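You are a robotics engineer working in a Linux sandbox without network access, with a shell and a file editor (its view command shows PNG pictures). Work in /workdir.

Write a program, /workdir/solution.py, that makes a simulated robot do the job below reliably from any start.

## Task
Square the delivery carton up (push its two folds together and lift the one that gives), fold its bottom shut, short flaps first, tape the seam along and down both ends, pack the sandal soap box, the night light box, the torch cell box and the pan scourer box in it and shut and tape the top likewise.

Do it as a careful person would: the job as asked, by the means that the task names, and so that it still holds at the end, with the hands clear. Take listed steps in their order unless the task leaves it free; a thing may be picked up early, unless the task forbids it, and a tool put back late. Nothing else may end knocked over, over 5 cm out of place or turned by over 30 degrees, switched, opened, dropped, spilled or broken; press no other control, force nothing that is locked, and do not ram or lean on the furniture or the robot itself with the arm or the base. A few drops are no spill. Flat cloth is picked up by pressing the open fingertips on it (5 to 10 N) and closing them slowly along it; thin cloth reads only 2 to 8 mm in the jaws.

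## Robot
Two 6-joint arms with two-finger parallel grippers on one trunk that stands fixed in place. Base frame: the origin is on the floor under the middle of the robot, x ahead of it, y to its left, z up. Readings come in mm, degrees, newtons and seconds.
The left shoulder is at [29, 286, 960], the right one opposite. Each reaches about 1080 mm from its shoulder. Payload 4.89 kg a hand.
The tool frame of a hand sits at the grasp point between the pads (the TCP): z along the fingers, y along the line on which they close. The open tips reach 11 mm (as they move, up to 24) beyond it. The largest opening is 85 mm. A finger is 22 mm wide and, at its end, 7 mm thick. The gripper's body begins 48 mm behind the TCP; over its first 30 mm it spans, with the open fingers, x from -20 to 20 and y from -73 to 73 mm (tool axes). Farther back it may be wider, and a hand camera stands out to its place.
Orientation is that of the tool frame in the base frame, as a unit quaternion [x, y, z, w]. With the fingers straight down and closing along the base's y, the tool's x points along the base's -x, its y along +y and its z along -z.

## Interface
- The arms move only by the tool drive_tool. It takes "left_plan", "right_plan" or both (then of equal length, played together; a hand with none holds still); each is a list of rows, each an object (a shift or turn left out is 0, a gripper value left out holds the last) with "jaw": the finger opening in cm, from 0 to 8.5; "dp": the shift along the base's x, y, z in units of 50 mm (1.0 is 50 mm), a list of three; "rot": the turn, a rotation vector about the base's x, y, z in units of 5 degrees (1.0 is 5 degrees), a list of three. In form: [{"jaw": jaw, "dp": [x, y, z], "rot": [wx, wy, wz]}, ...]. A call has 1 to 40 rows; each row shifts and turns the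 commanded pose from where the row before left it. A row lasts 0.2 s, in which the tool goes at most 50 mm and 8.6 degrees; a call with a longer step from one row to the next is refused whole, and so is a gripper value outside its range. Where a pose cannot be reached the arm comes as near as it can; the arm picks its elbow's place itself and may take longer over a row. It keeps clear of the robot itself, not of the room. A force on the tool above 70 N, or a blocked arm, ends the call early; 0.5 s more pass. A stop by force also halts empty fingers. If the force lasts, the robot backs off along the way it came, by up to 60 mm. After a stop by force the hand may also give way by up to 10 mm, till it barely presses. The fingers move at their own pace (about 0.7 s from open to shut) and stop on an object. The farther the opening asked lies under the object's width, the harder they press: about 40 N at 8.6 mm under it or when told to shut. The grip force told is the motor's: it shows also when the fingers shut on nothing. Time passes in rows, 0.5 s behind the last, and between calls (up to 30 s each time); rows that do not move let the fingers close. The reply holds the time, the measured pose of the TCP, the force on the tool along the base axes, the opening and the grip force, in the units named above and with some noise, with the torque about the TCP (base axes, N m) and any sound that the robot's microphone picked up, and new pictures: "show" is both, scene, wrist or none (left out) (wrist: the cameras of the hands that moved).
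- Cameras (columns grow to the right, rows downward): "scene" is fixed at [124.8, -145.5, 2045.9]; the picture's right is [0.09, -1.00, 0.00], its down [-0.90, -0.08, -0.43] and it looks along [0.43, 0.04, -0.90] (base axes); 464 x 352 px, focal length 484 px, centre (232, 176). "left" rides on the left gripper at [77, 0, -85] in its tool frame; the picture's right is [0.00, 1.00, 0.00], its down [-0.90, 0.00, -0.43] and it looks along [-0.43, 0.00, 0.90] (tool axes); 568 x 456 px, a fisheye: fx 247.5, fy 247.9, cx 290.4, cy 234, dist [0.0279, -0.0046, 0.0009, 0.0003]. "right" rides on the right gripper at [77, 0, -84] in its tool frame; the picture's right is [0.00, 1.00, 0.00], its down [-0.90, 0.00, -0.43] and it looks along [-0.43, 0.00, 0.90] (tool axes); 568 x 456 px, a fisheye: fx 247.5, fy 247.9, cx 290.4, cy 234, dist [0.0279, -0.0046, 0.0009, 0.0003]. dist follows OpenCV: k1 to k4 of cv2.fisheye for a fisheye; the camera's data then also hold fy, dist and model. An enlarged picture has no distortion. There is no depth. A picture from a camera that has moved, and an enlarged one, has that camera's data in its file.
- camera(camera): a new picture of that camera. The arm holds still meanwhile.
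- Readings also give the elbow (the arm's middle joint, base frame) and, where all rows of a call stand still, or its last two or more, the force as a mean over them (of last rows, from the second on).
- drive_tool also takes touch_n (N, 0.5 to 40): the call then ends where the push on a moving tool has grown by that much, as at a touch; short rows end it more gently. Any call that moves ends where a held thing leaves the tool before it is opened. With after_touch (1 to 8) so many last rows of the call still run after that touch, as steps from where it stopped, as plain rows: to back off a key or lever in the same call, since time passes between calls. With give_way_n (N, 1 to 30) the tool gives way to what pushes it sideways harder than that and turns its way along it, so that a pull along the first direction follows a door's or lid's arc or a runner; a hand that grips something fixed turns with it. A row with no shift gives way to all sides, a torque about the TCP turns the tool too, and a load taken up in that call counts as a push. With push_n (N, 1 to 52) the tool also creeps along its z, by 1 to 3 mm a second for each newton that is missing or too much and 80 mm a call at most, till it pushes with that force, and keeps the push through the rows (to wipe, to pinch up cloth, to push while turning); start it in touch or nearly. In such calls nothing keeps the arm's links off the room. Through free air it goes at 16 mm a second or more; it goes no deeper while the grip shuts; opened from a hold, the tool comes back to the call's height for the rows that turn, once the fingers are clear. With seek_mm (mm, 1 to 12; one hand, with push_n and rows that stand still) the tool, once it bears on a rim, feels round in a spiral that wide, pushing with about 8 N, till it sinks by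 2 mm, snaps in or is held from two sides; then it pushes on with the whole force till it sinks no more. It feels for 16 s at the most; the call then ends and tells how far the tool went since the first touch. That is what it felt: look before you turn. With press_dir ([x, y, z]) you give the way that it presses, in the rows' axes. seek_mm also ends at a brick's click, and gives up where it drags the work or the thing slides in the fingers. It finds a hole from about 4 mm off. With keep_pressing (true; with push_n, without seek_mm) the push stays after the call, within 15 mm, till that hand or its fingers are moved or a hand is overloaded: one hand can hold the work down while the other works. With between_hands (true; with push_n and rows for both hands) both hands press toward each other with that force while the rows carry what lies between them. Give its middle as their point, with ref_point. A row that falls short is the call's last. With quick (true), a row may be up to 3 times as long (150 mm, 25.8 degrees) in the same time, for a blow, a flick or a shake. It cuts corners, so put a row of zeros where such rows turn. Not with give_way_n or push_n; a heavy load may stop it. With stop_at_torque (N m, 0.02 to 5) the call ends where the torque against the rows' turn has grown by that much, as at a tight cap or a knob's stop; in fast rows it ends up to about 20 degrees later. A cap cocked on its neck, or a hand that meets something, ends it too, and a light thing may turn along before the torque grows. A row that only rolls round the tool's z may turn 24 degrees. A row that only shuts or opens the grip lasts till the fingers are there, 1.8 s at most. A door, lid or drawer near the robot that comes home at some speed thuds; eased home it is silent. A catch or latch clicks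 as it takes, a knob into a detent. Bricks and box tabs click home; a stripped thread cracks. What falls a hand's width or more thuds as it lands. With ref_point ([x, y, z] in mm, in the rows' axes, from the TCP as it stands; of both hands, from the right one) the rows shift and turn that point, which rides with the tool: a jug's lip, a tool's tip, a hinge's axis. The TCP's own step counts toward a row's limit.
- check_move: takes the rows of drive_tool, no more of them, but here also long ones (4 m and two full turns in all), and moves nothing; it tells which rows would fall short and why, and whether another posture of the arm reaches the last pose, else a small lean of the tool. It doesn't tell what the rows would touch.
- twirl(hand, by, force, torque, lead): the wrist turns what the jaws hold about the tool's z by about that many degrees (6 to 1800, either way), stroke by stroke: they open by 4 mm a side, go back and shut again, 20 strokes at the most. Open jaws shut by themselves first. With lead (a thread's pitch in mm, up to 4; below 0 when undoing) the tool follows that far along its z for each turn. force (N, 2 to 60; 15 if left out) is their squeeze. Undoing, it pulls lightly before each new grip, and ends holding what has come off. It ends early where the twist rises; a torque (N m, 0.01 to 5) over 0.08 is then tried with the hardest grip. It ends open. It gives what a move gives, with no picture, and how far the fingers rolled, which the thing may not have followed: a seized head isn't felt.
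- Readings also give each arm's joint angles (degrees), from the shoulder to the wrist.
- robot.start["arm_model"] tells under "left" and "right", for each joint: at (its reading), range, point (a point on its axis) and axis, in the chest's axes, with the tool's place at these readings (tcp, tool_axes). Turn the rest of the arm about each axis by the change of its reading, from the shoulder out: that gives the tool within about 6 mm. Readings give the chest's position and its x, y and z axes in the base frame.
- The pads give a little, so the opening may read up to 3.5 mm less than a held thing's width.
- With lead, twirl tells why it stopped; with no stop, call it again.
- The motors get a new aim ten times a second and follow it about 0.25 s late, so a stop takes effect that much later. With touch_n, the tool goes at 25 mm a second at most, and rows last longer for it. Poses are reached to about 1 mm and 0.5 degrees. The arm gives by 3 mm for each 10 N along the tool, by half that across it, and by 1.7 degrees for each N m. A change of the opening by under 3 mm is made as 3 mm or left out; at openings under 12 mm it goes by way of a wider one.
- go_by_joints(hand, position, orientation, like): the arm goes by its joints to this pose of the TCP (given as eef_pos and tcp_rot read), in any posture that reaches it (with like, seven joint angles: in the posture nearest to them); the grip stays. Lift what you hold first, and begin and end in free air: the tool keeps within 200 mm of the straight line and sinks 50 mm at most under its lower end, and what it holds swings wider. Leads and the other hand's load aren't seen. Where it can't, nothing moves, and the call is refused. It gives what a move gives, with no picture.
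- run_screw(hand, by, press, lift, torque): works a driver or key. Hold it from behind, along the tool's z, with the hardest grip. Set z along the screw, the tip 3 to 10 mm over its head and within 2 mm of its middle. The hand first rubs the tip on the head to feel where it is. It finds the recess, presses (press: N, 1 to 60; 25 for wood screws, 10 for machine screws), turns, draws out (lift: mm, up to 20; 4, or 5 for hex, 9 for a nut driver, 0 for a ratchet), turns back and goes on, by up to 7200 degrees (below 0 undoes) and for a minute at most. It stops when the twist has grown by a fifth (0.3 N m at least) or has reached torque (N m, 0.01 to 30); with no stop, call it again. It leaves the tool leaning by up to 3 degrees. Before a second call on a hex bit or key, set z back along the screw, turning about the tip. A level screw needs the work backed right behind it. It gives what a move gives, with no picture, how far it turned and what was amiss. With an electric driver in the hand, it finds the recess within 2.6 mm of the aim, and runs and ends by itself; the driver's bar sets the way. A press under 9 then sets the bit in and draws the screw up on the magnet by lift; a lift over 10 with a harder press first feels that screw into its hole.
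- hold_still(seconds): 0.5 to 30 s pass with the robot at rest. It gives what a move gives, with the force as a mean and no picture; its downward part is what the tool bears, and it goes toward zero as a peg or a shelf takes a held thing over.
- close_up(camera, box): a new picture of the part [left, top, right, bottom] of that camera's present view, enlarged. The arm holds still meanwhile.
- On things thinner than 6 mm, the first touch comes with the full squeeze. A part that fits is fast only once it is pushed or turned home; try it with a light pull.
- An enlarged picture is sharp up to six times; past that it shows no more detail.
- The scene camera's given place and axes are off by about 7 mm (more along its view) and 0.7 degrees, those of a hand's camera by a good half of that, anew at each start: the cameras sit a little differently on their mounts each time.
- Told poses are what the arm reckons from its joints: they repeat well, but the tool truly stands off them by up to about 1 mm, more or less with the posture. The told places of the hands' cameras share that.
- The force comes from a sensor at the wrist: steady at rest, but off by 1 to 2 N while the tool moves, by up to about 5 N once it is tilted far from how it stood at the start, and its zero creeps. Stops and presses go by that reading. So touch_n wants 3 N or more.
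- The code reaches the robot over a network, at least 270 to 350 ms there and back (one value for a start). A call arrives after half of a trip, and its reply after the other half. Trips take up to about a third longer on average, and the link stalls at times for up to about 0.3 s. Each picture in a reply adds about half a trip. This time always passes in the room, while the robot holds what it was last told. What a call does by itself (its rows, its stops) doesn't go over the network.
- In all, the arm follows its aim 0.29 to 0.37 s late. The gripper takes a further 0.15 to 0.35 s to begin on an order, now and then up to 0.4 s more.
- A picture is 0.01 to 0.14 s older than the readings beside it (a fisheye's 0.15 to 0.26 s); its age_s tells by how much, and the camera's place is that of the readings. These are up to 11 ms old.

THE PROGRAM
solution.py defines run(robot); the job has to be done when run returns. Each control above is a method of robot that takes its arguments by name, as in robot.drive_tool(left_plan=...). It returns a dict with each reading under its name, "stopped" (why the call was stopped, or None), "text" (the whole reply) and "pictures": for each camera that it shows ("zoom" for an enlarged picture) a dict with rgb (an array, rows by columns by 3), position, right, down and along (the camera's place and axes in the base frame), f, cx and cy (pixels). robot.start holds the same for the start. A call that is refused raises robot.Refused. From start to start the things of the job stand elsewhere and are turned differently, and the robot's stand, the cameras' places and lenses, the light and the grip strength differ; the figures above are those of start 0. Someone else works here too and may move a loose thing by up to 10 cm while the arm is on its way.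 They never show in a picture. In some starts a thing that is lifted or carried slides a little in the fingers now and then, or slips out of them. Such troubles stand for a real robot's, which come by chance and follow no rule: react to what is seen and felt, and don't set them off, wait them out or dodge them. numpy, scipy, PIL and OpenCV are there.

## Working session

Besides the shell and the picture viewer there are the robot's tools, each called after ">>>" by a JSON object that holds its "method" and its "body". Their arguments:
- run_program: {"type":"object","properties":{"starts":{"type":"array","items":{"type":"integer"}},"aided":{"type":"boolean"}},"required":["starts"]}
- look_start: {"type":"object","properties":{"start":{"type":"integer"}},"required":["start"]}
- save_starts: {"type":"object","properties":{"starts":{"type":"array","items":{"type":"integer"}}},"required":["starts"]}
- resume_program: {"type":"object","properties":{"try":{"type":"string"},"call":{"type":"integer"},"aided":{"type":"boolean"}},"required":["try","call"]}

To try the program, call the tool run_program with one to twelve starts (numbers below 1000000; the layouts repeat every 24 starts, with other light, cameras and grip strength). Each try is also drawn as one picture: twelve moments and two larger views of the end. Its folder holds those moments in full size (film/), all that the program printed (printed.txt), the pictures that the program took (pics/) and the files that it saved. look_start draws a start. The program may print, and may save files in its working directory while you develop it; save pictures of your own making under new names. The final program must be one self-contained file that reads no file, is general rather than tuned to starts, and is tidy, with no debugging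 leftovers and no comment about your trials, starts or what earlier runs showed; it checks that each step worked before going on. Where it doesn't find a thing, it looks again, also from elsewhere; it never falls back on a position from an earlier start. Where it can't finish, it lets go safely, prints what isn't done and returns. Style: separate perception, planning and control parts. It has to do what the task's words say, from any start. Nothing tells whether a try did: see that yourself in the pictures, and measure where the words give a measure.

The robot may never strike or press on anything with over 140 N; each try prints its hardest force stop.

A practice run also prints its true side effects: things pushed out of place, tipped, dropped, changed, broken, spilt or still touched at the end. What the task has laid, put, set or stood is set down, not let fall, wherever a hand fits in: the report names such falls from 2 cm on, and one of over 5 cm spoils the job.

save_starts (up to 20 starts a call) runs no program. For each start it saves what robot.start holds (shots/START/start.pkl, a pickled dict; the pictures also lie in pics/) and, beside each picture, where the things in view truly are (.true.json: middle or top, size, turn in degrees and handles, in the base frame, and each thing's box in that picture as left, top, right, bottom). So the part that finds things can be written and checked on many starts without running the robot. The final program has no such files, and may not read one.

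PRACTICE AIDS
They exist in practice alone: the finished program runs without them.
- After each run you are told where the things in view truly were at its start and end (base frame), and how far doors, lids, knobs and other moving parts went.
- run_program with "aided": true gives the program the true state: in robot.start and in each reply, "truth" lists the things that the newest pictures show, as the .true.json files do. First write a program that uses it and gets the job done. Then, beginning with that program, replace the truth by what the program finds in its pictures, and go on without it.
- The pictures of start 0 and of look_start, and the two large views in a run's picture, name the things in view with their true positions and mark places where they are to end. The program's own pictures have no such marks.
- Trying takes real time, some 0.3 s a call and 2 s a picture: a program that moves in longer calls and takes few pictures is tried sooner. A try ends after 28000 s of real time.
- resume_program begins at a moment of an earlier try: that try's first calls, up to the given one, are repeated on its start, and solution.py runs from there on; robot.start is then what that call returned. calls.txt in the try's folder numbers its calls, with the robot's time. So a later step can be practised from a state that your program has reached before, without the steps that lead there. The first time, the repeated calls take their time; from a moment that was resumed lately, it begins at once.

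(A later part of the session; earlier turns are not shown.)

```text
truly, at the start (base frame, mm): delivery carton middle [802.0, -177.0, 742.0], turned -75.0 degrees; sandal soap box middle [861.0, 182.0, 760.0], turned 103.0 degrees; delivery carton inside top [759.0, -188.0, 818.0], turned -75.0 degrees; night light box middle [786.0, 161.0, 762.0], turned 98.0 degrees; torch cell box middle [707.0, 156.0, 758.0], turned 102.0 degrees; pan scourer box middle [632.0, 135.0, 763.0], turned 97.0 degrees; picking tray middle [746.0, 159.0, 747.0], turned 100.0 degrees; delivery carton back bottom flap middle [754.0, -345.0, 751.0], turned to 0.0 degrees (shut 90.0, open 0.0); delivery carton front bottom flap middle [716.0, -200.0, 742.0], turned to 0.0 degrees (shut 90.0, open 0.0); delivery carton left bottom flap middle [711.0, -165.0, 748.0], turned to 0.0 degrees (shut 90.0, open 0.0); delivery carton back wall middle [840.0, -322.0, 751.0], turned to 178.0 degrees (shut 90.0, open 0.0); delivery carton left wall middle [793.0, -143.0, 748.0], turned to 2.0 degrees (shut 90.0, open 0.0); delivery carton back top flap middle [926.0, -299.0, 751.0], turned to 0.0 degrees (shut 90.0, open 0.0); delivery carton front top flap middle [888.0, -154.0, 742.0], turned to 0.0 degrees (shut 90.0, open 0.0); delivery carton left top flap middle [875.0, -121.0, 748.0], turned to 0.0 degrees (shut 90.0, open 0.0)
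truly, at the end (base frame, mm): delivery carton middle [686.0, -205.0, 866.0], turned -40.0 degrees; sandal soap box middle [861.0, 182.0, 760.0], turned 103.0 degrees; delivery carton inside top [735.0, -146.0, 911.0], turned -40.0 degrees; night light box middle [786.0, 161.0, 762.0], turned 98.0 degrees; torch cell box middle [707.0, 156.0, 758.0], turned 102.0 degrees; pan scourer box middle [632.0, 135.0, 763.0], turned 97.0 degrees
truly, parts that move: delivery carton back bottom flap turns from 90 (shut) to 0 (open) degrees: 0 at the start, 0 to 90.3 on the way, 52.4 at the end; delivery carton front bottom flap turns from 90 (shut) to 0 (open) degrees: 0 at the start, 0 to 90.3 on the way, 52.1 at the end; delivery carton left bottom flap turns from 90 (shut) to 0 (open) degrees: 0 at the start, 0 to 142 on the way, 87.3 at the end; delivery carton back wall turns from 90 (shut) to 0 (open) degrees: 178 at the start, 45 to 178 on the way, 90.3 at the end; delivery carton left wall turns from 90 (shut) to 0 (open) degrees: 2 at the start, 2 to 135 on the way, 89.7 at the end; delivery carton back top flap turns from 90 (shut) to 0 (open) degrees: 0 at the start, -0.1 to 0.6 on the way, 0.6 at the end; delivery carton front top flap turns from 90 (shut) to 0 (open) degrees: 0 at the start, 0 to 0.4 on the way, 0.3 at the end; delivery carton left top flap turns from 90 (shut) to 0 (open) degrees: 0 at the start, 0 to 0 on the way, -0 at the end
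Could not drop 0: what the right hand held has slipped out
Could not drop 0: the tape gun is out of reach
Could not drop 0: the tape gun is out of reach
Could not drop 0: the tape gun is out of reach
Could not drop 0: the tape gun is out of reach
Not done: drop 0; drop 1; drop 2; tape the bottom
```

```bash
cd /workdir && ls && ls runs | tail -30
```

```text
__pycache__
dev
pics
runs
shots
solution.py
src
start0
tmp
061_start118
061_start98
061_start99
062_start72
062_start73
062_start74
062_start75
062_start76
062_start77
062_start79
062_start80
062_start81
062_start83
062_start92
062_start95
063_start77
064_start81
065_start92
066_start78
066_start82
066_start84
066_start85
066_start86
066_start87
066_start88
066_start89
066_start90
066_start91
066_start93
066_start94
```

```bash
cd /workdir && cat runs/066_start85/log.txt | head -120; cat runs/066_start85/printed.txt | tail -30
```

```text
== 0 find the things (call 0, t 0)
  1 t2 find_things:1945 r6 L[ 560.3   21.  1149.8] F[ 0.  -0.2  0.1] w85/0 R[ 498.8 -508.4 1149.6] F[-0.2  0.2  0. ] w85/0 
  2 t4 survey_views:1807 r5 L[ 560.   119.8 1150.1] F[ 0.3  0.3 -0.2] w85/0 R[ 560.1 -439.9 1150.1] F[ 0.3 -1.   0. ] w85/0 
  3 cam left
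  4 cam right
  5 t9 survey_views:1807 r14 L[ 579.6   -0.4 1089.9] F[ 0.2 -0.1  0. ] w85/0 R[ 580.4 -340.3 1090.3] F[-0.2 -0.3  0. ] w85/0 
  6 cam left
  7 cam right
  8 t16 survey_views:1807 r26 L[ 579.6   -0.6 1090.2] F[0.1 0.  0. ] w85/0 R[ 579.9 -359.4 1090.4] F[-0.2 -0.1 -0.1] w85/0 
  9 cam left
  10 cam right
  11 cam scene
    discover carton True [ 365.4 -288.5    2.8] 
    discover tray True [482.7  84.1 169.1] 
    discover tape gun True [ 346.7 -630.8   17.2] 
    discover torch cell box True [470.7  43.7  -8.9] 
    discover sandal soap box True [500.7 200.6  -7.4] 
    discover night light box True [493.7 121.7 167. ] 
    discover pan scourer box True [464.  -33.  166.2] 
  12 t32 travel:1798 r14 L[ 356.  -104.   869.2] F[ 0.4 -0.3  0.6] w60/0 R[ 429.3 -559.2 1180.1] F[0.2 0.3 0.5] w85/0 
  13 t34 find_things:1960 r7 L[ 356.3 -103.6  783.9] F[-0.3 -0.2  0.4] w60/0 
  14 t38 find_things:1961 r25 L[ 356.9 -104.1  759. ] F[ 0.2 -0.1  1.2] w60/0 stopped in row 15 (left hand): the force on the tool changed by as muc
  15 t39 find_things:1963 r0 L[ 356.8 -104.1  759. ] F[0.4 0.  0.6] w60/0 R[ 429.5 -559.2 1180. ] F[0.3 0.2 0.2] w85/0 
    height 740.5 
      carton [ 365.4 -288.5    2.8]  
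      tape gun [ 346.7 -630.8   17.2]  
      tray [482.7  84.1 169.1]  
      leaflet [ 738.2 -292.8  -90. ]  
      table [ 554.2 -324.8   -4. ]  
      torch cell box [470.7  43.7  -8.9]  
      sandal soap box [500.7 200.7  -7.4]  
      night light box [493.7 121.8 166.9]  
      pan scourer box [464.  -33.  166.2] 
  16 t42 find_things:1965 r5 L[ 356.2 -103.2  869.1] F[-0.2  0.  -0.1] w60/0 
== 1 make the tape gun ready (call 16, t 42)
== 2 square the carton up (call 16, t 42)
    place for carton [ 327.3 -231.   -80. ]
  17 t49 travel:1798 r14 L[ 312.3 -230.   878.3] F[ 0.2 -0.1 -0.2] w60/0 R[ 571.2 -278.3  881.3] F[ 2.3 -0.2  0.4] w60/0 
  18 cam left
  19 cam right
    locate carton [ 365.4 -288.5    2.7] share 0.99 moved 0.2 spread [0.3 0.3 0.1] 
    confirm 0.2182495871944926 [ 365.4 -288.5    2.7] []
    locate torch cell box [469.5  71.2  -5.2] share 0.48 moved 28.9 spread [1.3 2.  3.1] 
  20 t52 make_room:1995 r4 L[ 312.7 -230.9  781.6] F[ 0.1 -0.2  0.7] w60/0 R[ 572.1 -279.1  784. ] F[2.  0.  0.4] w60/0 
  21 t55 make_room:1996 r8 L[ 312.7 -231.1  770.1] F[-0.9  0.3  4.4] w60/1 R[ 572.  -278.8  772.6] F[ 1.2 -0.4  5. ] w60/0 
  22 t64 make_room:1998 r40 L[ 370.9 -166.1  769.8] F[0.8 0.6 4.3] w61/1 R[ 387.9 -427.5  772.6] F[3.2 0.3 5.3] w61/2 
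  23 t65 make_room:1998 r4 L[ 379.3 -171.3  770.3] F[0.9 0.2 3.7] w61/1 R[ 364.3 -433.3  772.4] F[2.6 1.4 4.3] w61/1 
  24 t67 make_room:1999 r5 L[ 377.9 -171.   879.4] F[ 0.2 -0.2 -0.2] w60/0 R[ 362.6 -433.   881.9] F[ 0.3  0.3 -1.2] w60/0 
  25 t70 travel:1798 r10 L[ 296.  -151.2  947.3] F[ 0.8 -2.8 -0.1] w85/0 R[ 381.  -416.4  974.1] F[-0.4  0.  -1.5] w85/0 
  26 cam left
  27 cam right
    locate carton [ 331.5 -234.1  -77. ] share 1.00 moved 9.9 spread [0.3 0.3 0.1] 
    locate torch cell box [478.2  72.5  -9.5] share 0.47 moved 29.9 spread [2.3 1.6 3.3] 
  28 t78 travel:1798 r26 L[ 302.4 -107.8  891.1] F[ 0.3 -1.1  0.2] w60/0 R[ 395.2 -510.3  890.6] F[ 0.  -0.2  0.1] w60/0 
  29 cam left
  30 cam right
    locate carton [ 332.7 -235.2  -77. ] share 0.97 moved 1.6 spread [0.4 0.4 0.1] 
    confirm 1.59719556155303 [ 331.9 -234.3  -77. ] []
    locate sandal soap box [500.7 200.7  -7.4] share 0.00 moved 0.0 spread [25. 25. 12.] 
    locate night light box [493.7 121.8 166.9] share 0.00 moved 0.0 spread [25. 25. 12.] 
  31 t86 square_up:2012 r12 L[ 302.2 -107.3  760.7] F[ 0.3 -0.9 -0.6] w60/0 R[ 394.7 -506.   768.3] F[ 0.4 -0.4  0.6] w60/0 
  32 t91 square_up:2016 r20 L[ 302.4 -106.8  760.5] F[-1.9 12.1  3.3] w60/1 R[ 390.  -483.5  812. ] F[  3.1 -11.3   1.4] w60/0 
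  33 t100 square_up:2017 r40 L[ 302.8 -104.8  761.8] F[1.4 0.7 0.6] w60/1 R[ 363.1 -365.3  910.2] F[-0.3 -3.6 12.3] w61/3 
  34 t102 square_up:2017 r6 L[ 303.  -103.7  761.9] F[0.9 1.  2.3] w60/1 R[ 357.4 -339.7  911.4] F[-1.5 -1.8 19.2] w62/6 
  35 t106 square_up:2022 r14 L[290.1 -45.  930.2] F[ 1.2 -2.2 -1. ] w60/0 
  36 t111 square_up:2023 r20 R[ 334.5 -246.2  872.6] F[-0.6  0.3  4.3] w60/0 stopped in row 20 (right hand): the held thing left the tool; the comm
  37 t112 square_up:2023 r1 R[ 335.2 -244.3  871.9] F[ 0.3 -5.4 14.3] w61/3 
  38 t133 square_up:2024 r0 L[290.2 -45.2 930.1] F[ 1.  -2.7 -0.7] w60/0 R[ 334.8 -243.8  871.8] F[-0.1 -2.6 13.7] w61/3 
  39 t134 square_up:2025 r21 R[ 342.5 -278.3  894.3] F[ 0.8 -0.4  1. ] w60/1 stopped in row 5 (right hand): the held thing left the tool; the comma
  40 t139 square_up:2025 r17 R[ 368.2 -394.5  982.2] F[ 0.3 -0.2  0.6] w60/0 
  41 t141 travel:1798 r8 L[ 278.2 -182.8 1063.7] F[ 0.9 -2.4 -0.2] w85/0 R[ 324.9 -257.  1074.7] F[-0.4 -0.3 -0.3] w85/0 
  42 cam left
  43 cam right
    locate carton [ 333.8 -238.2  -76.9   92.5] share 0.91 moved 1.4 spread [0.3 0.3 0.2 0.2] 
== 3 stand the carton up (call 43, t 141)
PRINT Could not stand the carton up: there is no place to work on the carton
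  44 t174 note_fall:1783 r0 L[ 278.3 -182.7 1063.7] F[ 1.  -2.5  0.5] w85/0 R[ 324.9 -257.  1074.6] F[ 0.  -0.2 -0.8] w85/0 
  45 t176 back_off:1914 r4 L[ 278.2 -182.4 1084.2] F[ 0.8 -2.1  0.3] w85/0 R[ 324.8 -257.1 1094.3] F[ 0.   0.7 -1.2] w85/0 
  46 t179 back_off:1914 r5 L[ 278.1 -182.3 1123.5] F[ 0.8 -2.1  0.1] w85/0 R[ 325.3 -257.1 1134.6] F[ 0.5 -0.6 -1. ] w85/0 
  47 t183 back_off:1914 r6 L[ 277.9 -182.2 1184.3] F[ 0.6 -2.4 -0.2] w85/0 R[ 325.2 -257.3 1194.3] F[-0.4  0.6 -0.6] w85/0 
== 3 stand the carton up (call 47, t 183)
PRINT Could not stand the carton up: there is no place to work on the carton
  48 t215 note_fall:1783 r0 L[ 277.9 -182.2 1184.2] F[ 1.1 -2.2 -0.5] w85/0 R[ 325.2 -257.4 1194.3] F[-0.4  0.2 -0.7] w85/0 
== 3 stand the carton up (call 48, t 215)
PRINT Could not stand the carton up: there is no place to work on the carton
  49 t246 note_fall:1783 r0 L[ 277.9 -182.2 1184.2] F[ 1.  -2.5 -0.2] w85/0 R[ 325.2 -257.4 1194.3] F[-0.4  0.4 -0.8] w85/0 
== 3 stand the carton up (call 49, t 246)
PRINT Could not stand the carton up: there is no place to work on the carton
  50 t278 note_fall:1783 r0 L[ 277.9 -182.2 1184.2] F[ 0.6 -2.5 -0.4] w85/0 R[ 325.2 -257.3 1194.3] F[-0.6  0.5 -0.5] w85/0 
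  51 t283 travel:1798 r20 L[ 429.4  329.1 1179.9] F[ 0.  -0.3  0.2] w85/0 R[ 430. -560. 1180.] F[ 0.4 -0.3  0.7] w85/0 
PRINT Not done: stand the carton up; fold the bottom shut; drop 0; drop 1; drop 2; tape the bottom
Could not stand the carton up: there is no place to work on the carton
Could not stand the carton up: there is no place to work on the carton
Could not stand the carton up: there is no place to work on the carton
Could not stand the carton up: there is no place to work on the carton
Not done: stand the carton up; fold the bottom shut; drop 0; drop 1; drop 2; tape the bottom
```

```bash
cd /workdir && wc -l src/* && cat src/70_job*
```

```text
    18 src/00_head.py
    95 src/10_geometry.py
   111 src/20_robot.py
   102 src/30_shapes.py
   316 src/40_vision.py
   239 src/45_scene.py
   449 src/50_manoeuvres.py
   232 src/55_planner.py
   160 src/60_control.py
   778 src/70_job.py
  2500 total
# ======================================================================================
# The job
# ======================================================================================
SURVEY = [{"left": (560, 120, 1150, 180), "right": (560, -440, 1150, 180)},
          {"left": (580, 0, 1090, 90), "right": (580, -340, 1090, 270)},
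          {"left": (580, 0, 1090, 250), "right": (580, -360, 1090, 110)}]
WORK_YAWS = np.arange(-100, -19, 10)
Hold = namedtuple("Hold", "thing grip")
TRIES = 4


class NoPlace(Failed):
    """A thing cannot be brought to any place that suits what is to be done."""


class Worker:
    """Looking, travelling and approaching: what all steps of the job have in common."""

    def __init__(self, robot):
        self.arms, self.scene = Arms(robot), Scene()
        self.cameras = {name: Camera() for name in (*HANDS, "scene")}
        self.held, self.fallen = {}, None
        self.reserved = {}  # places that are kept free for the gun
        self.failures = 0  # of the step in hand

    @property
    def wanted_room(self):
        return 6 + 8 * self.failures

    def space(self, handled=None):
        kept = [] if handled is self.scene.gun else self.reserved.values()
        return Space(self.scene, handled, [apply(planar(place, self.scene.height), solid) for place in kept for solid in GUN_BULK])

    def look(self, cameras):
        return [View(self.arms.picture(name), self.cameras[name]) for name in cameras]

    def glance_round(self, thing, views):
        """Whether views of a thing show that one of its neighbours has been moved."""
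        scene, in_hand = self.scene, [hold.thing for hold in self.held.values()]
        return scene.glance([other for other in (scene.gun, scene.tray, *scene.boxes)
                             if other.place is not None and other not in (thing, *in_hand)], views)

    def take(self, hand, thing, grip):
        self.held[hand] = Hold(thing, grip)
        self.arms.carrying.add(hand)

    def check_hold(self, hand):
        if not self.arms.grips(hand):
            raise Slipped(f"the {self.held[hand].thing.name} has slipped out")

    def forget_hold(self, hand):
        del self.held[hand]
        self.arms.carrying.discard(hand)

    def release(self, hand, jaw):
        self.forget_hold(hand)
        self.arms.set_jaws(**{hand: jaw})

    def note_fall(self):
        """What has left the fingers lies somewhere under the hand now."""
        self.arms.wait(1)
        for hand, (thing, grip) in list(self.held.items()):
            if not self.arms.grips(hand):
                self.forget_hold(hand)
                self.fallen, thing.place = thing, place_of(self.arms.measured(hand) @ np.linalg.inv(grip))

    def travel(self, goals, jaws=None, keep=()):
        """Bring hands through free air to their goals. A hand with none goes to rest, unless it is to `keep` still."""
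        arms = self.arms
        goals = {**REST, **{hand: arms.aim[hand] for hand in keep}, **goals}
        jaws = {hand: jaw for hand, jaw in (jaws or {}).items() if hand not in self.held}
        widest = {hand: max(jaws.get(hand, 0), min(arms.width(hand), 85)) for hand in HANDS}
        loads = {hand: load_of(hold.thing.balls, hold.grip) for hand, hold in self.held.items()}
        way = Space(self.scene, absent=[hold.thing for hold in self.held.values()]).route(arms.aim, goals, widest, loads, keep)
        arms.jaw.update(jaws)
        arms.glide(way, 36 if self.held else 48)
        arms.forget_aims([hand for hand in HANDS if hand not in keep])

    def survey_views(self, offset=0 * Z):
        """Pictures of the whole table, from above all that stands on it."""
        arms, views = self.arms, []
        for stations in SURVEY:
            goals = {hand: pose_of(station[:3] + offset, heading(station[3]), -Z) for hand, station in stations.items()}
            if self.scene.table.place is None:
                arms.glide(overhead_way(arms.aim, goals), 48)
            else:
                self.travel(goals, dict(left=85, right=85))
            views += self.look(HANDS)
        return views

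    def view_from(self, distance, **lookouts):
        """Pictures taken by hands, each of its own point and from one of its azimuths."""
        space, goals = self.space(), {}
        for hand, (target, azimuths) in lookouts.items():
            plan, margin = space.best(lookout_options(hand, target, distance, azimuths), np.eye(4), self.arms.aim)
            if margin > 5:
                goals[hand] = plan.phases["hover"][hand][0]
                space.idle[hand] = arm_body(hand, goals[hand], 85)
        self.travel(goals, dict(left=85, right=85))
        return self.look(goals)

    def inspect(self, thing):
        """Find a thing anew, from farther and farther off. Returns how far it has moved."""
        scene, views = self.scene, []
        hands = HANDS if thing is scene.carton else ["right" if thing is scene.gun else "left"]
        hands = [hand for hand in hands if hand not in self.held]
        target = apply(scene.pose(thing), np.vstack(thing.solids())).mean(0)
        for distance, azimuths in ((330, (135, 110, 160, 80)), (430, (80, 110, 50, 160))):
            views += self.view_from(distance, **{hand: (target, -SIDES[hand] * np.array(azimuths)) for hand in hands})
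            if len(views) > (thing is scene.carton):
                shifted = scene.follow(thing, views)
                if shifted is not None:
                    self.glance_round(thing, views)
                    return shifted
        if not scene.discover(thing, self.survey_views()):
            raise Failed(f"the {thing.name} is not to be seen")
        return math.inf

    def seek_fallen(self):
        """Find what has fallen, looking first from the side on which the carton does not hide it."""
        scene, thing, views = self.scene, self.fallen, []
        if thing is scene.gun:
            overview = self.survey_views()
            scene.spot_gun(overview)
            scene.follow(scene.carton, overview)
        spot = scene.pose(thing)[:3, 3]
        away = math.degrees(math.atan2(*(thing.place - scene.carton.place)[1::-1]))
        for distance, bearings in ((380, (60, 85, 30, 110)), (480, (110, 80, 140, 170))):
            sides = away + np.outer((1, -1), bearings) * np.sign(cosd(away))
            views += self.view_from(distance, left=(spot, sides[0]), right=(spot, sides[1]))
            found = len(views) > 1 and scene.rediscover(thing, views)
            if found:
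                break
        if thing in scene.boxes and scene.over_carton(thing):
            thing.place = None
        elif not found and not scene.rediscover(thing, self.survey_views()):
            raise Failed(f"the {thing.name} has fallen out of sight")
        self.fallen = None

    def choose(self, thing, options, least=-6):
        """The best of the options; where the step keeps going wrong, a different one."""
        plan, margin = self.space(thing).best(options, self.scene.pose(thing), self.arms.aim, 10 * max(self.failures - 1, 0))
        if margin < least:
            raise Failed(f"there is no room to work on the {thing.name}")
        return plan

    def approach(self, thing, options):
        """Hover over a thing and make sure that it is still there. `options` makes the manoeuvres to choose from."""
        trusted = False
        for _ in range(5):
            plan = self.choose(thing, options())
            self.travel({hand: poses[0] for hand, poses in plan.phases["hover"].items()}, plan.jaws)
            views = self.look(plan.phases["hover"])
            shifted = 0 if trusted else self.scene.confirm(thing, views)
            if shifted is None:
                trusted = self.inspect(thing) < UNMOVED
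            elif shifted <= UNMOVED and not self.glance_round(thing, views):
                again = self.choose(thing, options())
                if all(rows_between(poses[0], self.arms.aim[hand], 25) < 1 for hand, poses in again.phases["hover"].items()):
                    return again
                return plan
        raise Failed(f"the {thing.name} does not keep still")

    def find_place(self, thing, places, solids, wishes, gap, way_there, least=3):
        """The best place for a thing to which one of the manoeuvres `way_there(target)` can bring it.

        A wish is a list of steps that are to be done there, with `least` room; a later wish is a humbler one.
        """
        space, pose = self.space(thing), self.scene.pose(thing)
        for steps in wishes:
            enough, passable = (max(least, 3), -2 * self.failures) if steps is wishes[-1] else (max(least, SCANT), 5)
            for place, margin in itertools.islice(space.ranked_places(places, solids, steps, gap), 60):
                target = self.scene.way_to(thing, place)
                if margin > enough and space.best(way_there(target), pose)[1] > passable:
                    return place
        raise NoPlace(f"there is no place to work on the {thing.name}")

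    def back_off(self):
        """Raise the hands clear of whatever they were at, as far as the shelf lets them."""
        arms = self.arms
        arms.forget_aims()
        if self.scene.table.place is None:
            return
        overhead = Space(self.scene, absent=[thing for thing in self.scene.things() if thing is not self.scene.table])
        for height in (20, 40, 60):
            lifts = {}
            for (hand, aim), way in itertools.product(arms.aim.items(), (Z, Z - X)):
                if aim[2, 3] < 1150 and overhead.margin(arm_body(hand, shift(height * way) @ aim, 85), touching=True) > 0:
                    lifts.setdefault(hand, height * way)
            if lifts:
                with contextlib.suppress(Failed):
                    arms.nudge(15, touch=30, **lifts)


class Job(Worker):
    def __init__(self, robot):
        super().__init__(robot)
        self.troubles = (Failed, ValueError, robot.Refused)
        self.middle = LYING  # the height of the middle of the carton's walls
        self.bend = 0  # how many times the short flaps have been bent on this end of the carton
        self.strip_laid = False  # and not looked at yet
        self.gun_home = None  # where the gun belongs while it is parked elsewhere

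    @property
    def rim(self):
        return self.middle + HALF_WALL

    def steps(self):
        def shutting(end):
            return [(f"fold the {end} shut", self.shut_flaps), (f"tape the {end}", self.tape_seam)]

        return [("find the things", self.find_things), ("make the tape gun ready", self.ready_gun),
                ("square the carton up", self.square_up), ("stand the carton up", self.stand_up), *shutting("bottom"),
                ("lay the carton on its side", self.lay_down), ("set the carton on its bottom", self.set_upright),
                ("open the top", self.splay_flaps),
                *[(f"pack the {box.name}", functools.partial(self.pack, box)) for box in self.scene.boxes],
                *shutting("top"), ("put the tape gun back", self.return_gun), ("clear the hands", lambda: self.travel({}))]

    # ---- finding ----
    def find_things(self):
        scene, views = self.scene, []
        drawn_in = {hand: X * min(0, 560 - aim[0, 3]) for hand, aim in self.arms.aim.items()}  # from under the shelf
        self.arms.move({hand: moved(aim[None], drawn_in[hand], drawn_in[hand] + Z * (1150 - aim[2, 3]))
                        for hand, aim in self.arms.aim.items()}, 30)
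        for offset in (0 * Z, -80 * Y + 60 * Z, -90 * X + 90 * Y):
            scene.table.place = None
            views += self.survey_views(offset)
            views += self.look(["scene"])
            missing = scene.survey(views)
            if not missing:
                break
        else:
            raise Failed("not to be seen: " + ", ".join(thing.name for thing in missing))
        on_table = scene.room_on_table(apply(scene.pose(scene.carton), FEELING_SPOTS)) > 40
        plan = self.choose(scene.carton, feeling_options(FEELING_SPOTS[on_table]))
        (hand, ready), = plan.phases["ready"].items()
        self.travel({hand: plan.phases["hover"][hand][0]}, plan.jaws)
        self.arms.move({hand: ready}, 20, settle=2)
        if not self.arms.nudge(2, touch=4, **{hand: -45 * Z}):
            raise Failed("the table is not where it seemed to be")
        self.arms.wait(0.5)
        scene.correct_height(self.arms.measured(hand)[2, 3] - tip_length(60), views)
        self.arms.move(plan.phases["hover"])

    # ---- squaring ----
    def make_room(self):
        """Slide the flat carton to where it can be squared and then lifted, if it does not lie there already."""
        arms, scene, carton = self.arms, self.scene, self.scene.carton
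        squaring_step, lifting_steps = [squaring_options(FLAT)], carrying_steps(LYING, shift(25 * X), LYING, 0)

        def room(steps):
            return self.space(carton).room_for(steps, scene.pose(carton))

        def options(target):
            return self.space(carton).paired(dragging_steps(target), scene.pose(carton))

        gun_aside = False
        for _ in range(5):
            wishes = [steps for steps in (squaring_step + lifting_steps, squaring_step) if room(steps) <= self.wanted_room]
            if not wishes:
                return
            places = places_near(carton.place, 180, 20, np.arange(-130, -29, 10), FLAT_MIDDLE)
            try:
                place = self.find_place(carton, places, carton.solids(), wishes, 10, options, room(wishes[-1]) + 5)
            except NoPlace:
                if room(squaring_step) > 0 or gun_aside:
                    return
                self.park_gun(100)
                gun_aside = True
                continue
            plan = self.approach(carton, lambda: options(scene.way_to(carton, place)))
            unloaded = {hand: arms.force(hand) for hand in HANDS}
            arms.move({hand: poses[:1] for hand, poses in plan.phases["press"].items()})
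            arms.move(plan.phases["press"], 3, settle=2)
            sunk = {hand: arms.press_down(hand, 7, unloaded[hand]) for hand in HANDS}
            arms.move({hand: shift(-sunk[hand] * Z) @ poses for hand, poses in plan.phases["drag"].items()}, 7)
            arms.move(plan.phases["leave"])
            carton.place = place
            self.inspect(carton)
        raise Failed("the flat carton does not slide")

    def square_up(self):
        arms, carton = self.arms, self.scene.carton
        if len(carton.form):
            self.inspect(carton)
        angle = carton.form[0] if len(carton.form) else FLAT
        if angle < STILL_FLAT:
            self.make_room()
        plan = self.approach(carton, lambda: squaring_options(angle))
        if arms.move(plan.phases["ready"], 12, touch=15):
< truncated lines 302-469 >
...elf.held["right"].grip

    def put_gun(self):
        """Lay the gun down where it was taken from."""
        arms, gun, place = self.arms, self.scene.gun, self.reserved["rest"]
        frame = planar(place, self.scene.height)
        self.travel(dict(right=shift(110 * Z) @ frame @ self.held["right"].grip))
        self.see_gun()
        down = frame @ self.held["right"].grip
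        arms.move(dict(right=moved(down[None], 110 * Z, 25 * Z)), 20, settle=2)
        arms.move(dict(right=moved(down[None], -4 * Z)), 2.5, touch=4)
        gun.place, gun.views = np.array(place), []
        del self.reserved["rest"]
        self.release("right", 50)
        self.fallen = gun if gun.roll else None
        arms.nudge(20, right=90 * Z - 25 * heading(place[2]))

    def fetch_gun(self):
        """Bring a gun that has fallen back to where it lay, the right way up."""
        scene, gun = self.scene, self.scene.gun
        rest = self.reserved.setdefault("rest", gun.place)
        if rows_between(np.eye(4), scene.way_to(gun, rest), 30) < 1 and not gun.roll:
            del self.reserved["rest"]
            return
        fit_for_rest = [grip for grip in FETCHING_GRIPS if self.room_at_gun(gun_handling_options([grip]), rest) > 0] or [TAPING_GRIP]

        def options():
            if gun.roll in (0, ON_NOSE):
                return gun_handling_options(fit_for_rest, gun.lying)
            return gun_fetching_options(gun, shift(-5 * min(self.failures, 1) * X) @ FETCHING_GRIPS)

        for tries in range(5):
            if self.room_at_gun(options(), gun.place) >= 3:
                break
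            self.get_at_gun(options(), may_move_carton=tries == 0)
        self.arms.move(self.grip_gun(options).phases["lift"], 8, settle=2)
        grip = np.linalg.inv(gun.lying) @ self.held["right"].grip
        if gun.roll == ON_NOSE:
            gun.lie(0)
            self.take("right", gun, grip)
        elif gun.roll:
            self.spin_gun(shift(GUN_HEIGHT * Z) @ turn(gun.roll * X) @ shift(-GUN_HEIGHT * Z) @ grip, fit_for_rest)
        self.put_gun()

    def get_at_gun(self, lifting, may_move_carton):
        """Slide the fallen gun to where it can be lifted; failing that, move the carton off it or rake it nearer."""
        carton, gun = self.scene.carton, self.scene.gun
        with contextlib.suppress(NoPlace):
            return self.free_gun(lifting, 15)
        apart = (carton.place - self.scene.pose(gun)[:3] @ [100, 0, 0, 1]) * (X + Y)
        if may_move_carton and np.linalg.norm(apart) < 280:
            with contextlib.suppress(NoPlace):
                self.carry(0, self.middle, carton.solids(), [[]], aside=380 * unit(apart) - apart)
                self.inspect(carton)
                return self.inspect(gun)
        return self.rake_gun()

    def rake_gun(self):
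        arms, scene, gun = self.arms, self.scene, self.scene.gun

        def options():
            frame = scene.pose(gun)
            toward = np.linalg.inv(frame) @ REST["right"][:, 3]
            return [option for option in gun_raking_options(gun, math.degrees(math.atan2(toward[1], toward[0])))
                    if scene.room_on_table(apply(frame, option.swept)).min() > 30]

        if self.space(gun).room_for([options()], scene.pose(gun)) < 0:
            raise NoPlace("the tape gun is out of reach")
        plan = self.approach(gun, options)
        self.fallen, unloaded = gun, arms.force("right")
        if arms.move(plan.phases["lower"], 10, touch=6):
            arms.press_down("right", 10, unloaded)
        arms.nudge(5, touch=15, right=difference(plan.phases["lower"]["right"][-1], plan.phases["rake"]["right"][-1])[0])
        arms.move(plan.phases["leave"], 15)
        self.seek_fallen()

    def spin_gun(self, grip, new_grips):
        """`grip` is how the gun would be held if it were not rolled."""
        arms, gun = self.arms, self.scene.gun
        plan, margin = self.space(gun).best(gun_spinning_options(grip, gun.roll, new_grips), np.eye(4), arms.aim)
        if margin < -6:
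            raise Failed("there is no room to turn the tape gun over")
        self.travel({hand: poses[0] for hand, poses in plan.phases["hover"].items()}, plan.jaws)
        frame = arms.aim["right"] @ np.linalg.inv(grip)
        self.hand_over(plan.phases["reach"], "right", frame)
        arms.move(plan.phases["stand back"], 15)
        arms.move(plan.phases["spin"], 20, settle=2)
        gun.lie(0)
        self.hand_over(plan.phases["take"], "left", frame)
        arms.move(plan.phases["leave"], 15)

    def hand_over(self, reach, giver, frame):
        """The other hand takes the gun, whose frame is `frame`."""
        taker, = reach
        self.arms.move(reach, 5, settle=2)
        self.arms.set_jaws(**{taker: 0})
        if not self.arms.grips(taker):
            self.arms.set_jaws(**{taker: 50})
            raise Failed("the fingers missed the tape gun's handle")
        self.release(giver, 50)
        self.take(taker, self.scene.gun, np.linalg.inv(frame) @ self.arms.aim[taker])

    def slide_gun(self, place):
        gun = self.scene.gun
        plan = self.grip_gun(lambda: gun_sliding_options(gun, self.scene.way_to(gun, place)))
        if self.arms.move(plan.phases["slide"], 5, touch=15):
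            raise Failed("the tape gun does not slide")
        gun.place, gun.views = np.array(place), []
        self.release("right", 50)
        self.arms.move(plan.phases["leave"], 20)

    def free_gun(self, lifting, gap):
        """Slide the gun to where there is room for one of the `lifting` options and it lies `gap` clear of everything."""
        gun = self.scene.gun
        places = places_near(gun.place, 240, 20, gun.place[2] + np.arange(-45, 46, 15))
        sliding = functools.partial(gun_sliding_options, gun)
        self.slide_gun(self.find_place(gun, places, gun.solids(), [[lifting]], gap, sliding))

    def park_gun(self, gap):
        self.free_gun(GUN_PICKING, gap)
        former = self.reserved.pop("rest")
        if self.gun_home is None:
            self.gun_home = former

    def room_at_gun(self, options, place):
        return self.space(self.scene.gun).room_for([options], planar(place, self.scene.height))

    def ready_gun(self):
        self.fetch_gun()
        if self.room_at_gun(GUN_PICKING, self.scene.gun.place) < 3:
            self.park_gun(35)

    def return_gun(self):
        self.fetch_gun()
        if self.gun_home is not None:
            self.slide_gun(self.gun_home)
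            self.reserved.clear()
            self.gun_home = None

    # ---- taping ----
    def tape_seam(self):
        if not self.strip_laid:
            self.ready_gun()
            self.bring(taping_steps(self.rim))
            unloaded_at_end = self.read_force_at_last_lean() - GUN_WEIGHT * Z
            self.pick_gun()
            self.strip_laid = self.lay_tape(unloaded_at_end) or self.failures > 0
            self.put_gun()
        if not self.strip_laid:
            raise Failed("the tape may not stick all along")
        bare = self.untaped_stretches()
        self.strip_laid = False
        if bare:
            raise Failed("the tape is missing on " + " and ".join(bare))

    def untaped_stretches(self):
        carton = self.scene.carton
        ends = apply(self.scene.pose(carton), grid((-HALF_LENGTH, HALF_LENGTH), [0], [self.rim]))
        azimuths = carton.place[2] + np.array([0, -20, 20, -40, 40])
        views = self.view_from(290, left=(ends[0], azimuths + 180), right=(ends[1], azimuths))
        if self.scene.follow(carton, views) is None:
            self.inspect(carton)
        return untaped(views, self.scene.pose(carton), self.rim)

    def read_force_at_last_lean(self):
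        """The force sensor's zero depends on how the hand is tilted."""
        over = gun_poses(roller_track(self.rim)["over"], TAPING_GRIP)[0]
        self.travel(dict(right=shift(60 * Z) @ self.scene.pose(self.scene.carton) @ over))
        self.arms.wait(0.6)
        return self.arms.force("right")

    def hold_down(self, plan, force, unloaded):
        """Press the left fingers on the carton, unless they still do."""
        if (self.arms.force("left") - unloaded)[2] < force / 2:
            self.arms.move(plan.phases["hold"], 10, settle=2)
            self.arms.press_down("left", force, unloaded)

    def lay_tape(self, unloaded_at_end):
        """Returns whether the roller kept pressing, and the tape stayed whole, all the way."""
        arms, carton, track = self.arms, self.scene.carton, roller_track(self.rim)
        grip = self.held["right"].grip
        self.approach(carton, lambda: tape_start_options(self.rim, grip))
        grip = self.check_gun()
        plan = self.choose(carton, tape_start_options(self.rim, grip))
        frame = self.scene.pose(carton)
        self.hold_down(plan, 22, arms.force("left"))
        arms.move(plan.phases["ready"], 15, settle=4)
        roller = Roller(arms, frame, grip, (arms.force("right"), unloaded_at_end))
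        arms.sounds = ""
        roller.roll(track["press"])
        forces = [roller.roll(track[leg]) for leg in ("up", "onto", "near third")]
        arms.move(plan.phases["let go"], 15)
        self.assume_flaps(90, 90)
        self.travel({}, keep=["right"])
        forces += [roller.roll(track[leg]) for leg in ("middle third", "far third")]

        plan = self.choose(carton, tape_end_options(self.rim, grip), -15)
        self.travel(dict(left=plan.phases["hover"]["left"][0]), plan.jaws, keep=["right"])
        roller.steady = functools.partial(self.hold_down, plan, 25, arms.force("left"))
        roller.steady()
        roller.roll(track["over"], 4)
        forces.append(roller.roll(track["half down"], 4))
        whole, arms.sounds = "snap" not in arms.sounds, ""
        forces.append(roller.roll(track["down"], 4))
        for tip in CUT_TIPS:
            if "snap" not in arms.sounds:
                roller.roll(track["cut", tip], correct=False)
        arms.nudge(6, right=-25 * frame[:3, 0])
        arms.move(plan.phases["away"], 15)
        arms.move(plan.phases["let go"], 15)
        return whole and min(forces) > 4

    # ---- packing ----
    def picking_hands(self, box):
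        margins = {hand: self.space(box).best(picking_options(box.goods, hand), self.scene.pose(box))[1] for hand in HANDS}
        return [hand for hand in HANDS if margins[hand] > min(5, max(margins.values()) - 3)]

    def packing_steps(self, boxes):
        placing = [placing_options(box.goods, self.picking_hands(box)) for box in boxes if box.place is not None]
        return placing + [pushing_options(box.goods) for box in boxes if box.material is TORCH_CELLS]

    def pack(self, box):
        self.bring(self.packing_steps([box]), self.packing_steps(self.scene.boxes))
        if box.place is not None:
            self.place_box(box, self.pick_box(box))
        if box.material is TORCH_CELLS:
            self.push_box(box)
        self.inspect(self.scene.carton)

    def pick_box(self, box):
        """Returns the hand that took it."""
        arms, goods = self.arms, box.goods
        hand, = self.choose(self.scene.carton, placing_options(goods, self.picking_hands(box))).jaws
        plan = self.approach(box, lambda: picking_options(goods, hand))
        if arms.move(plan.phases["reach"], 10, touch=8):
            raise Failed(f"the fingers met something by the {box.name}")
        arms.set_jaws(**{hand: goods.size[1] - 5})
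        if not arms.grips(hand):
            arms.set_jaws(**plan.jaws)
            raise Failed(f"the fingers missed the {box.name}")
        self.take(hand, box, box_grip(goods))
        arms.move(plan.phases["lift"], 15)
        return hand

    def place_box(self, box, hand):
        arms = self.arms
        plan = self.approach(self.scene.carton, lambda: placing_options(box.goods, [hand]))
        self.check_hold(hand)
        if arms.move(plan.phases["enter"], 12, touch=6):
            raise Failed(f"the {box.name} does not go in")
        arms.move(plan.phases["lower"], 3, touch=4)
        if arms.aim[hand][2, 3] - plan.phases["lower"][hand][-1, 2, 3] > 17 and not self.failures:
            raise Failed(f"the {box.name} does not go all the way down")
        box.place = None
        self.release(hand, plan.jaws[hand])
        arms.move(plan.phases["leave"], 20)

    def push_box(self, box):
        plan = self.approach(self.scene.carton, lambda: pushing_options(box.goods))
        if not self.arms.move(plan.phases["enter"], 12, touch=6):
            self.arms.move(plan.phases["push"], 4, touch=8)
            self.arms.move(plan.phases["leave"], 20)
        elif self.failures < TRIES - 1:
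            raise Failed(f"the {box.name} is not where it was put")
        else:
            self.arms.move(plan.phases["hover"], 20)

    # ---- when a step goes wrong ----
    def put_back(self):
        """Return what the hands hold to where it was taken from."""
        for hand, hold in list(self.held.items()):
            if hold.thing is self.scene.gun and hand == "right":
                self.put_gun()
            else:
                self.travel({hand: shift(120 * Z) @ self.scene.pose(hold.thing) @ hold.grip})
                self.set_down(hand)

    def set_down(self, hand):
        """Lower what a hand holds until it rests on something, and let go."""
        arms = self.arms
        arms.nudge(5, touch=5, **{hand: Z * (self.scene.height - arms.aim[hand][2, 3])})
        self.release(hand, min(arms.width(hand) + 18, 85))
        arms.nudge(20, **{hand: 100 * Z})

    def attempt(self, name, step):
        """Do a step, beginning anew with empty hands where it goes wrong. Returns whether it is done."""
        self.failures = 0
        for tries in range(2 * TRIES):
            try:
                if tries:
                    self.note_fall()
                    self.back_off()
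                    self.put_back()
                if self.fallen:
                    self.seek_fallen()
                step()
                return True
            except self.troubles as trouble:
                print(f"Could not {name}: {trouble}")
                self.failures += not isinstance(trouble, Slipped)
            if self.failures == TRIES:
                break
        return False

    def give_up(self):
        """Leave all things set down and the hands clear, as far as that can be done."""
        for step in (self.note_fall, self.back_off, self.put_back, lambda: [self.set_down(hand) for hand in list(self.held)],
                     self.return_gun, lambda: self.travel({})):
            with contextlib.suppress(*self.troubles):
                step()


def run(robot):
    job = Job(robot)
    steps = job.steps()
    for done, (name, step) in enumerate(steps):
        if not job.attempt(name, step):
            job.give_up()
            print("Not done:", "; ".join(name for name, _ in steps[done:]))
            return
    print("The carton is packed and taped.")
```

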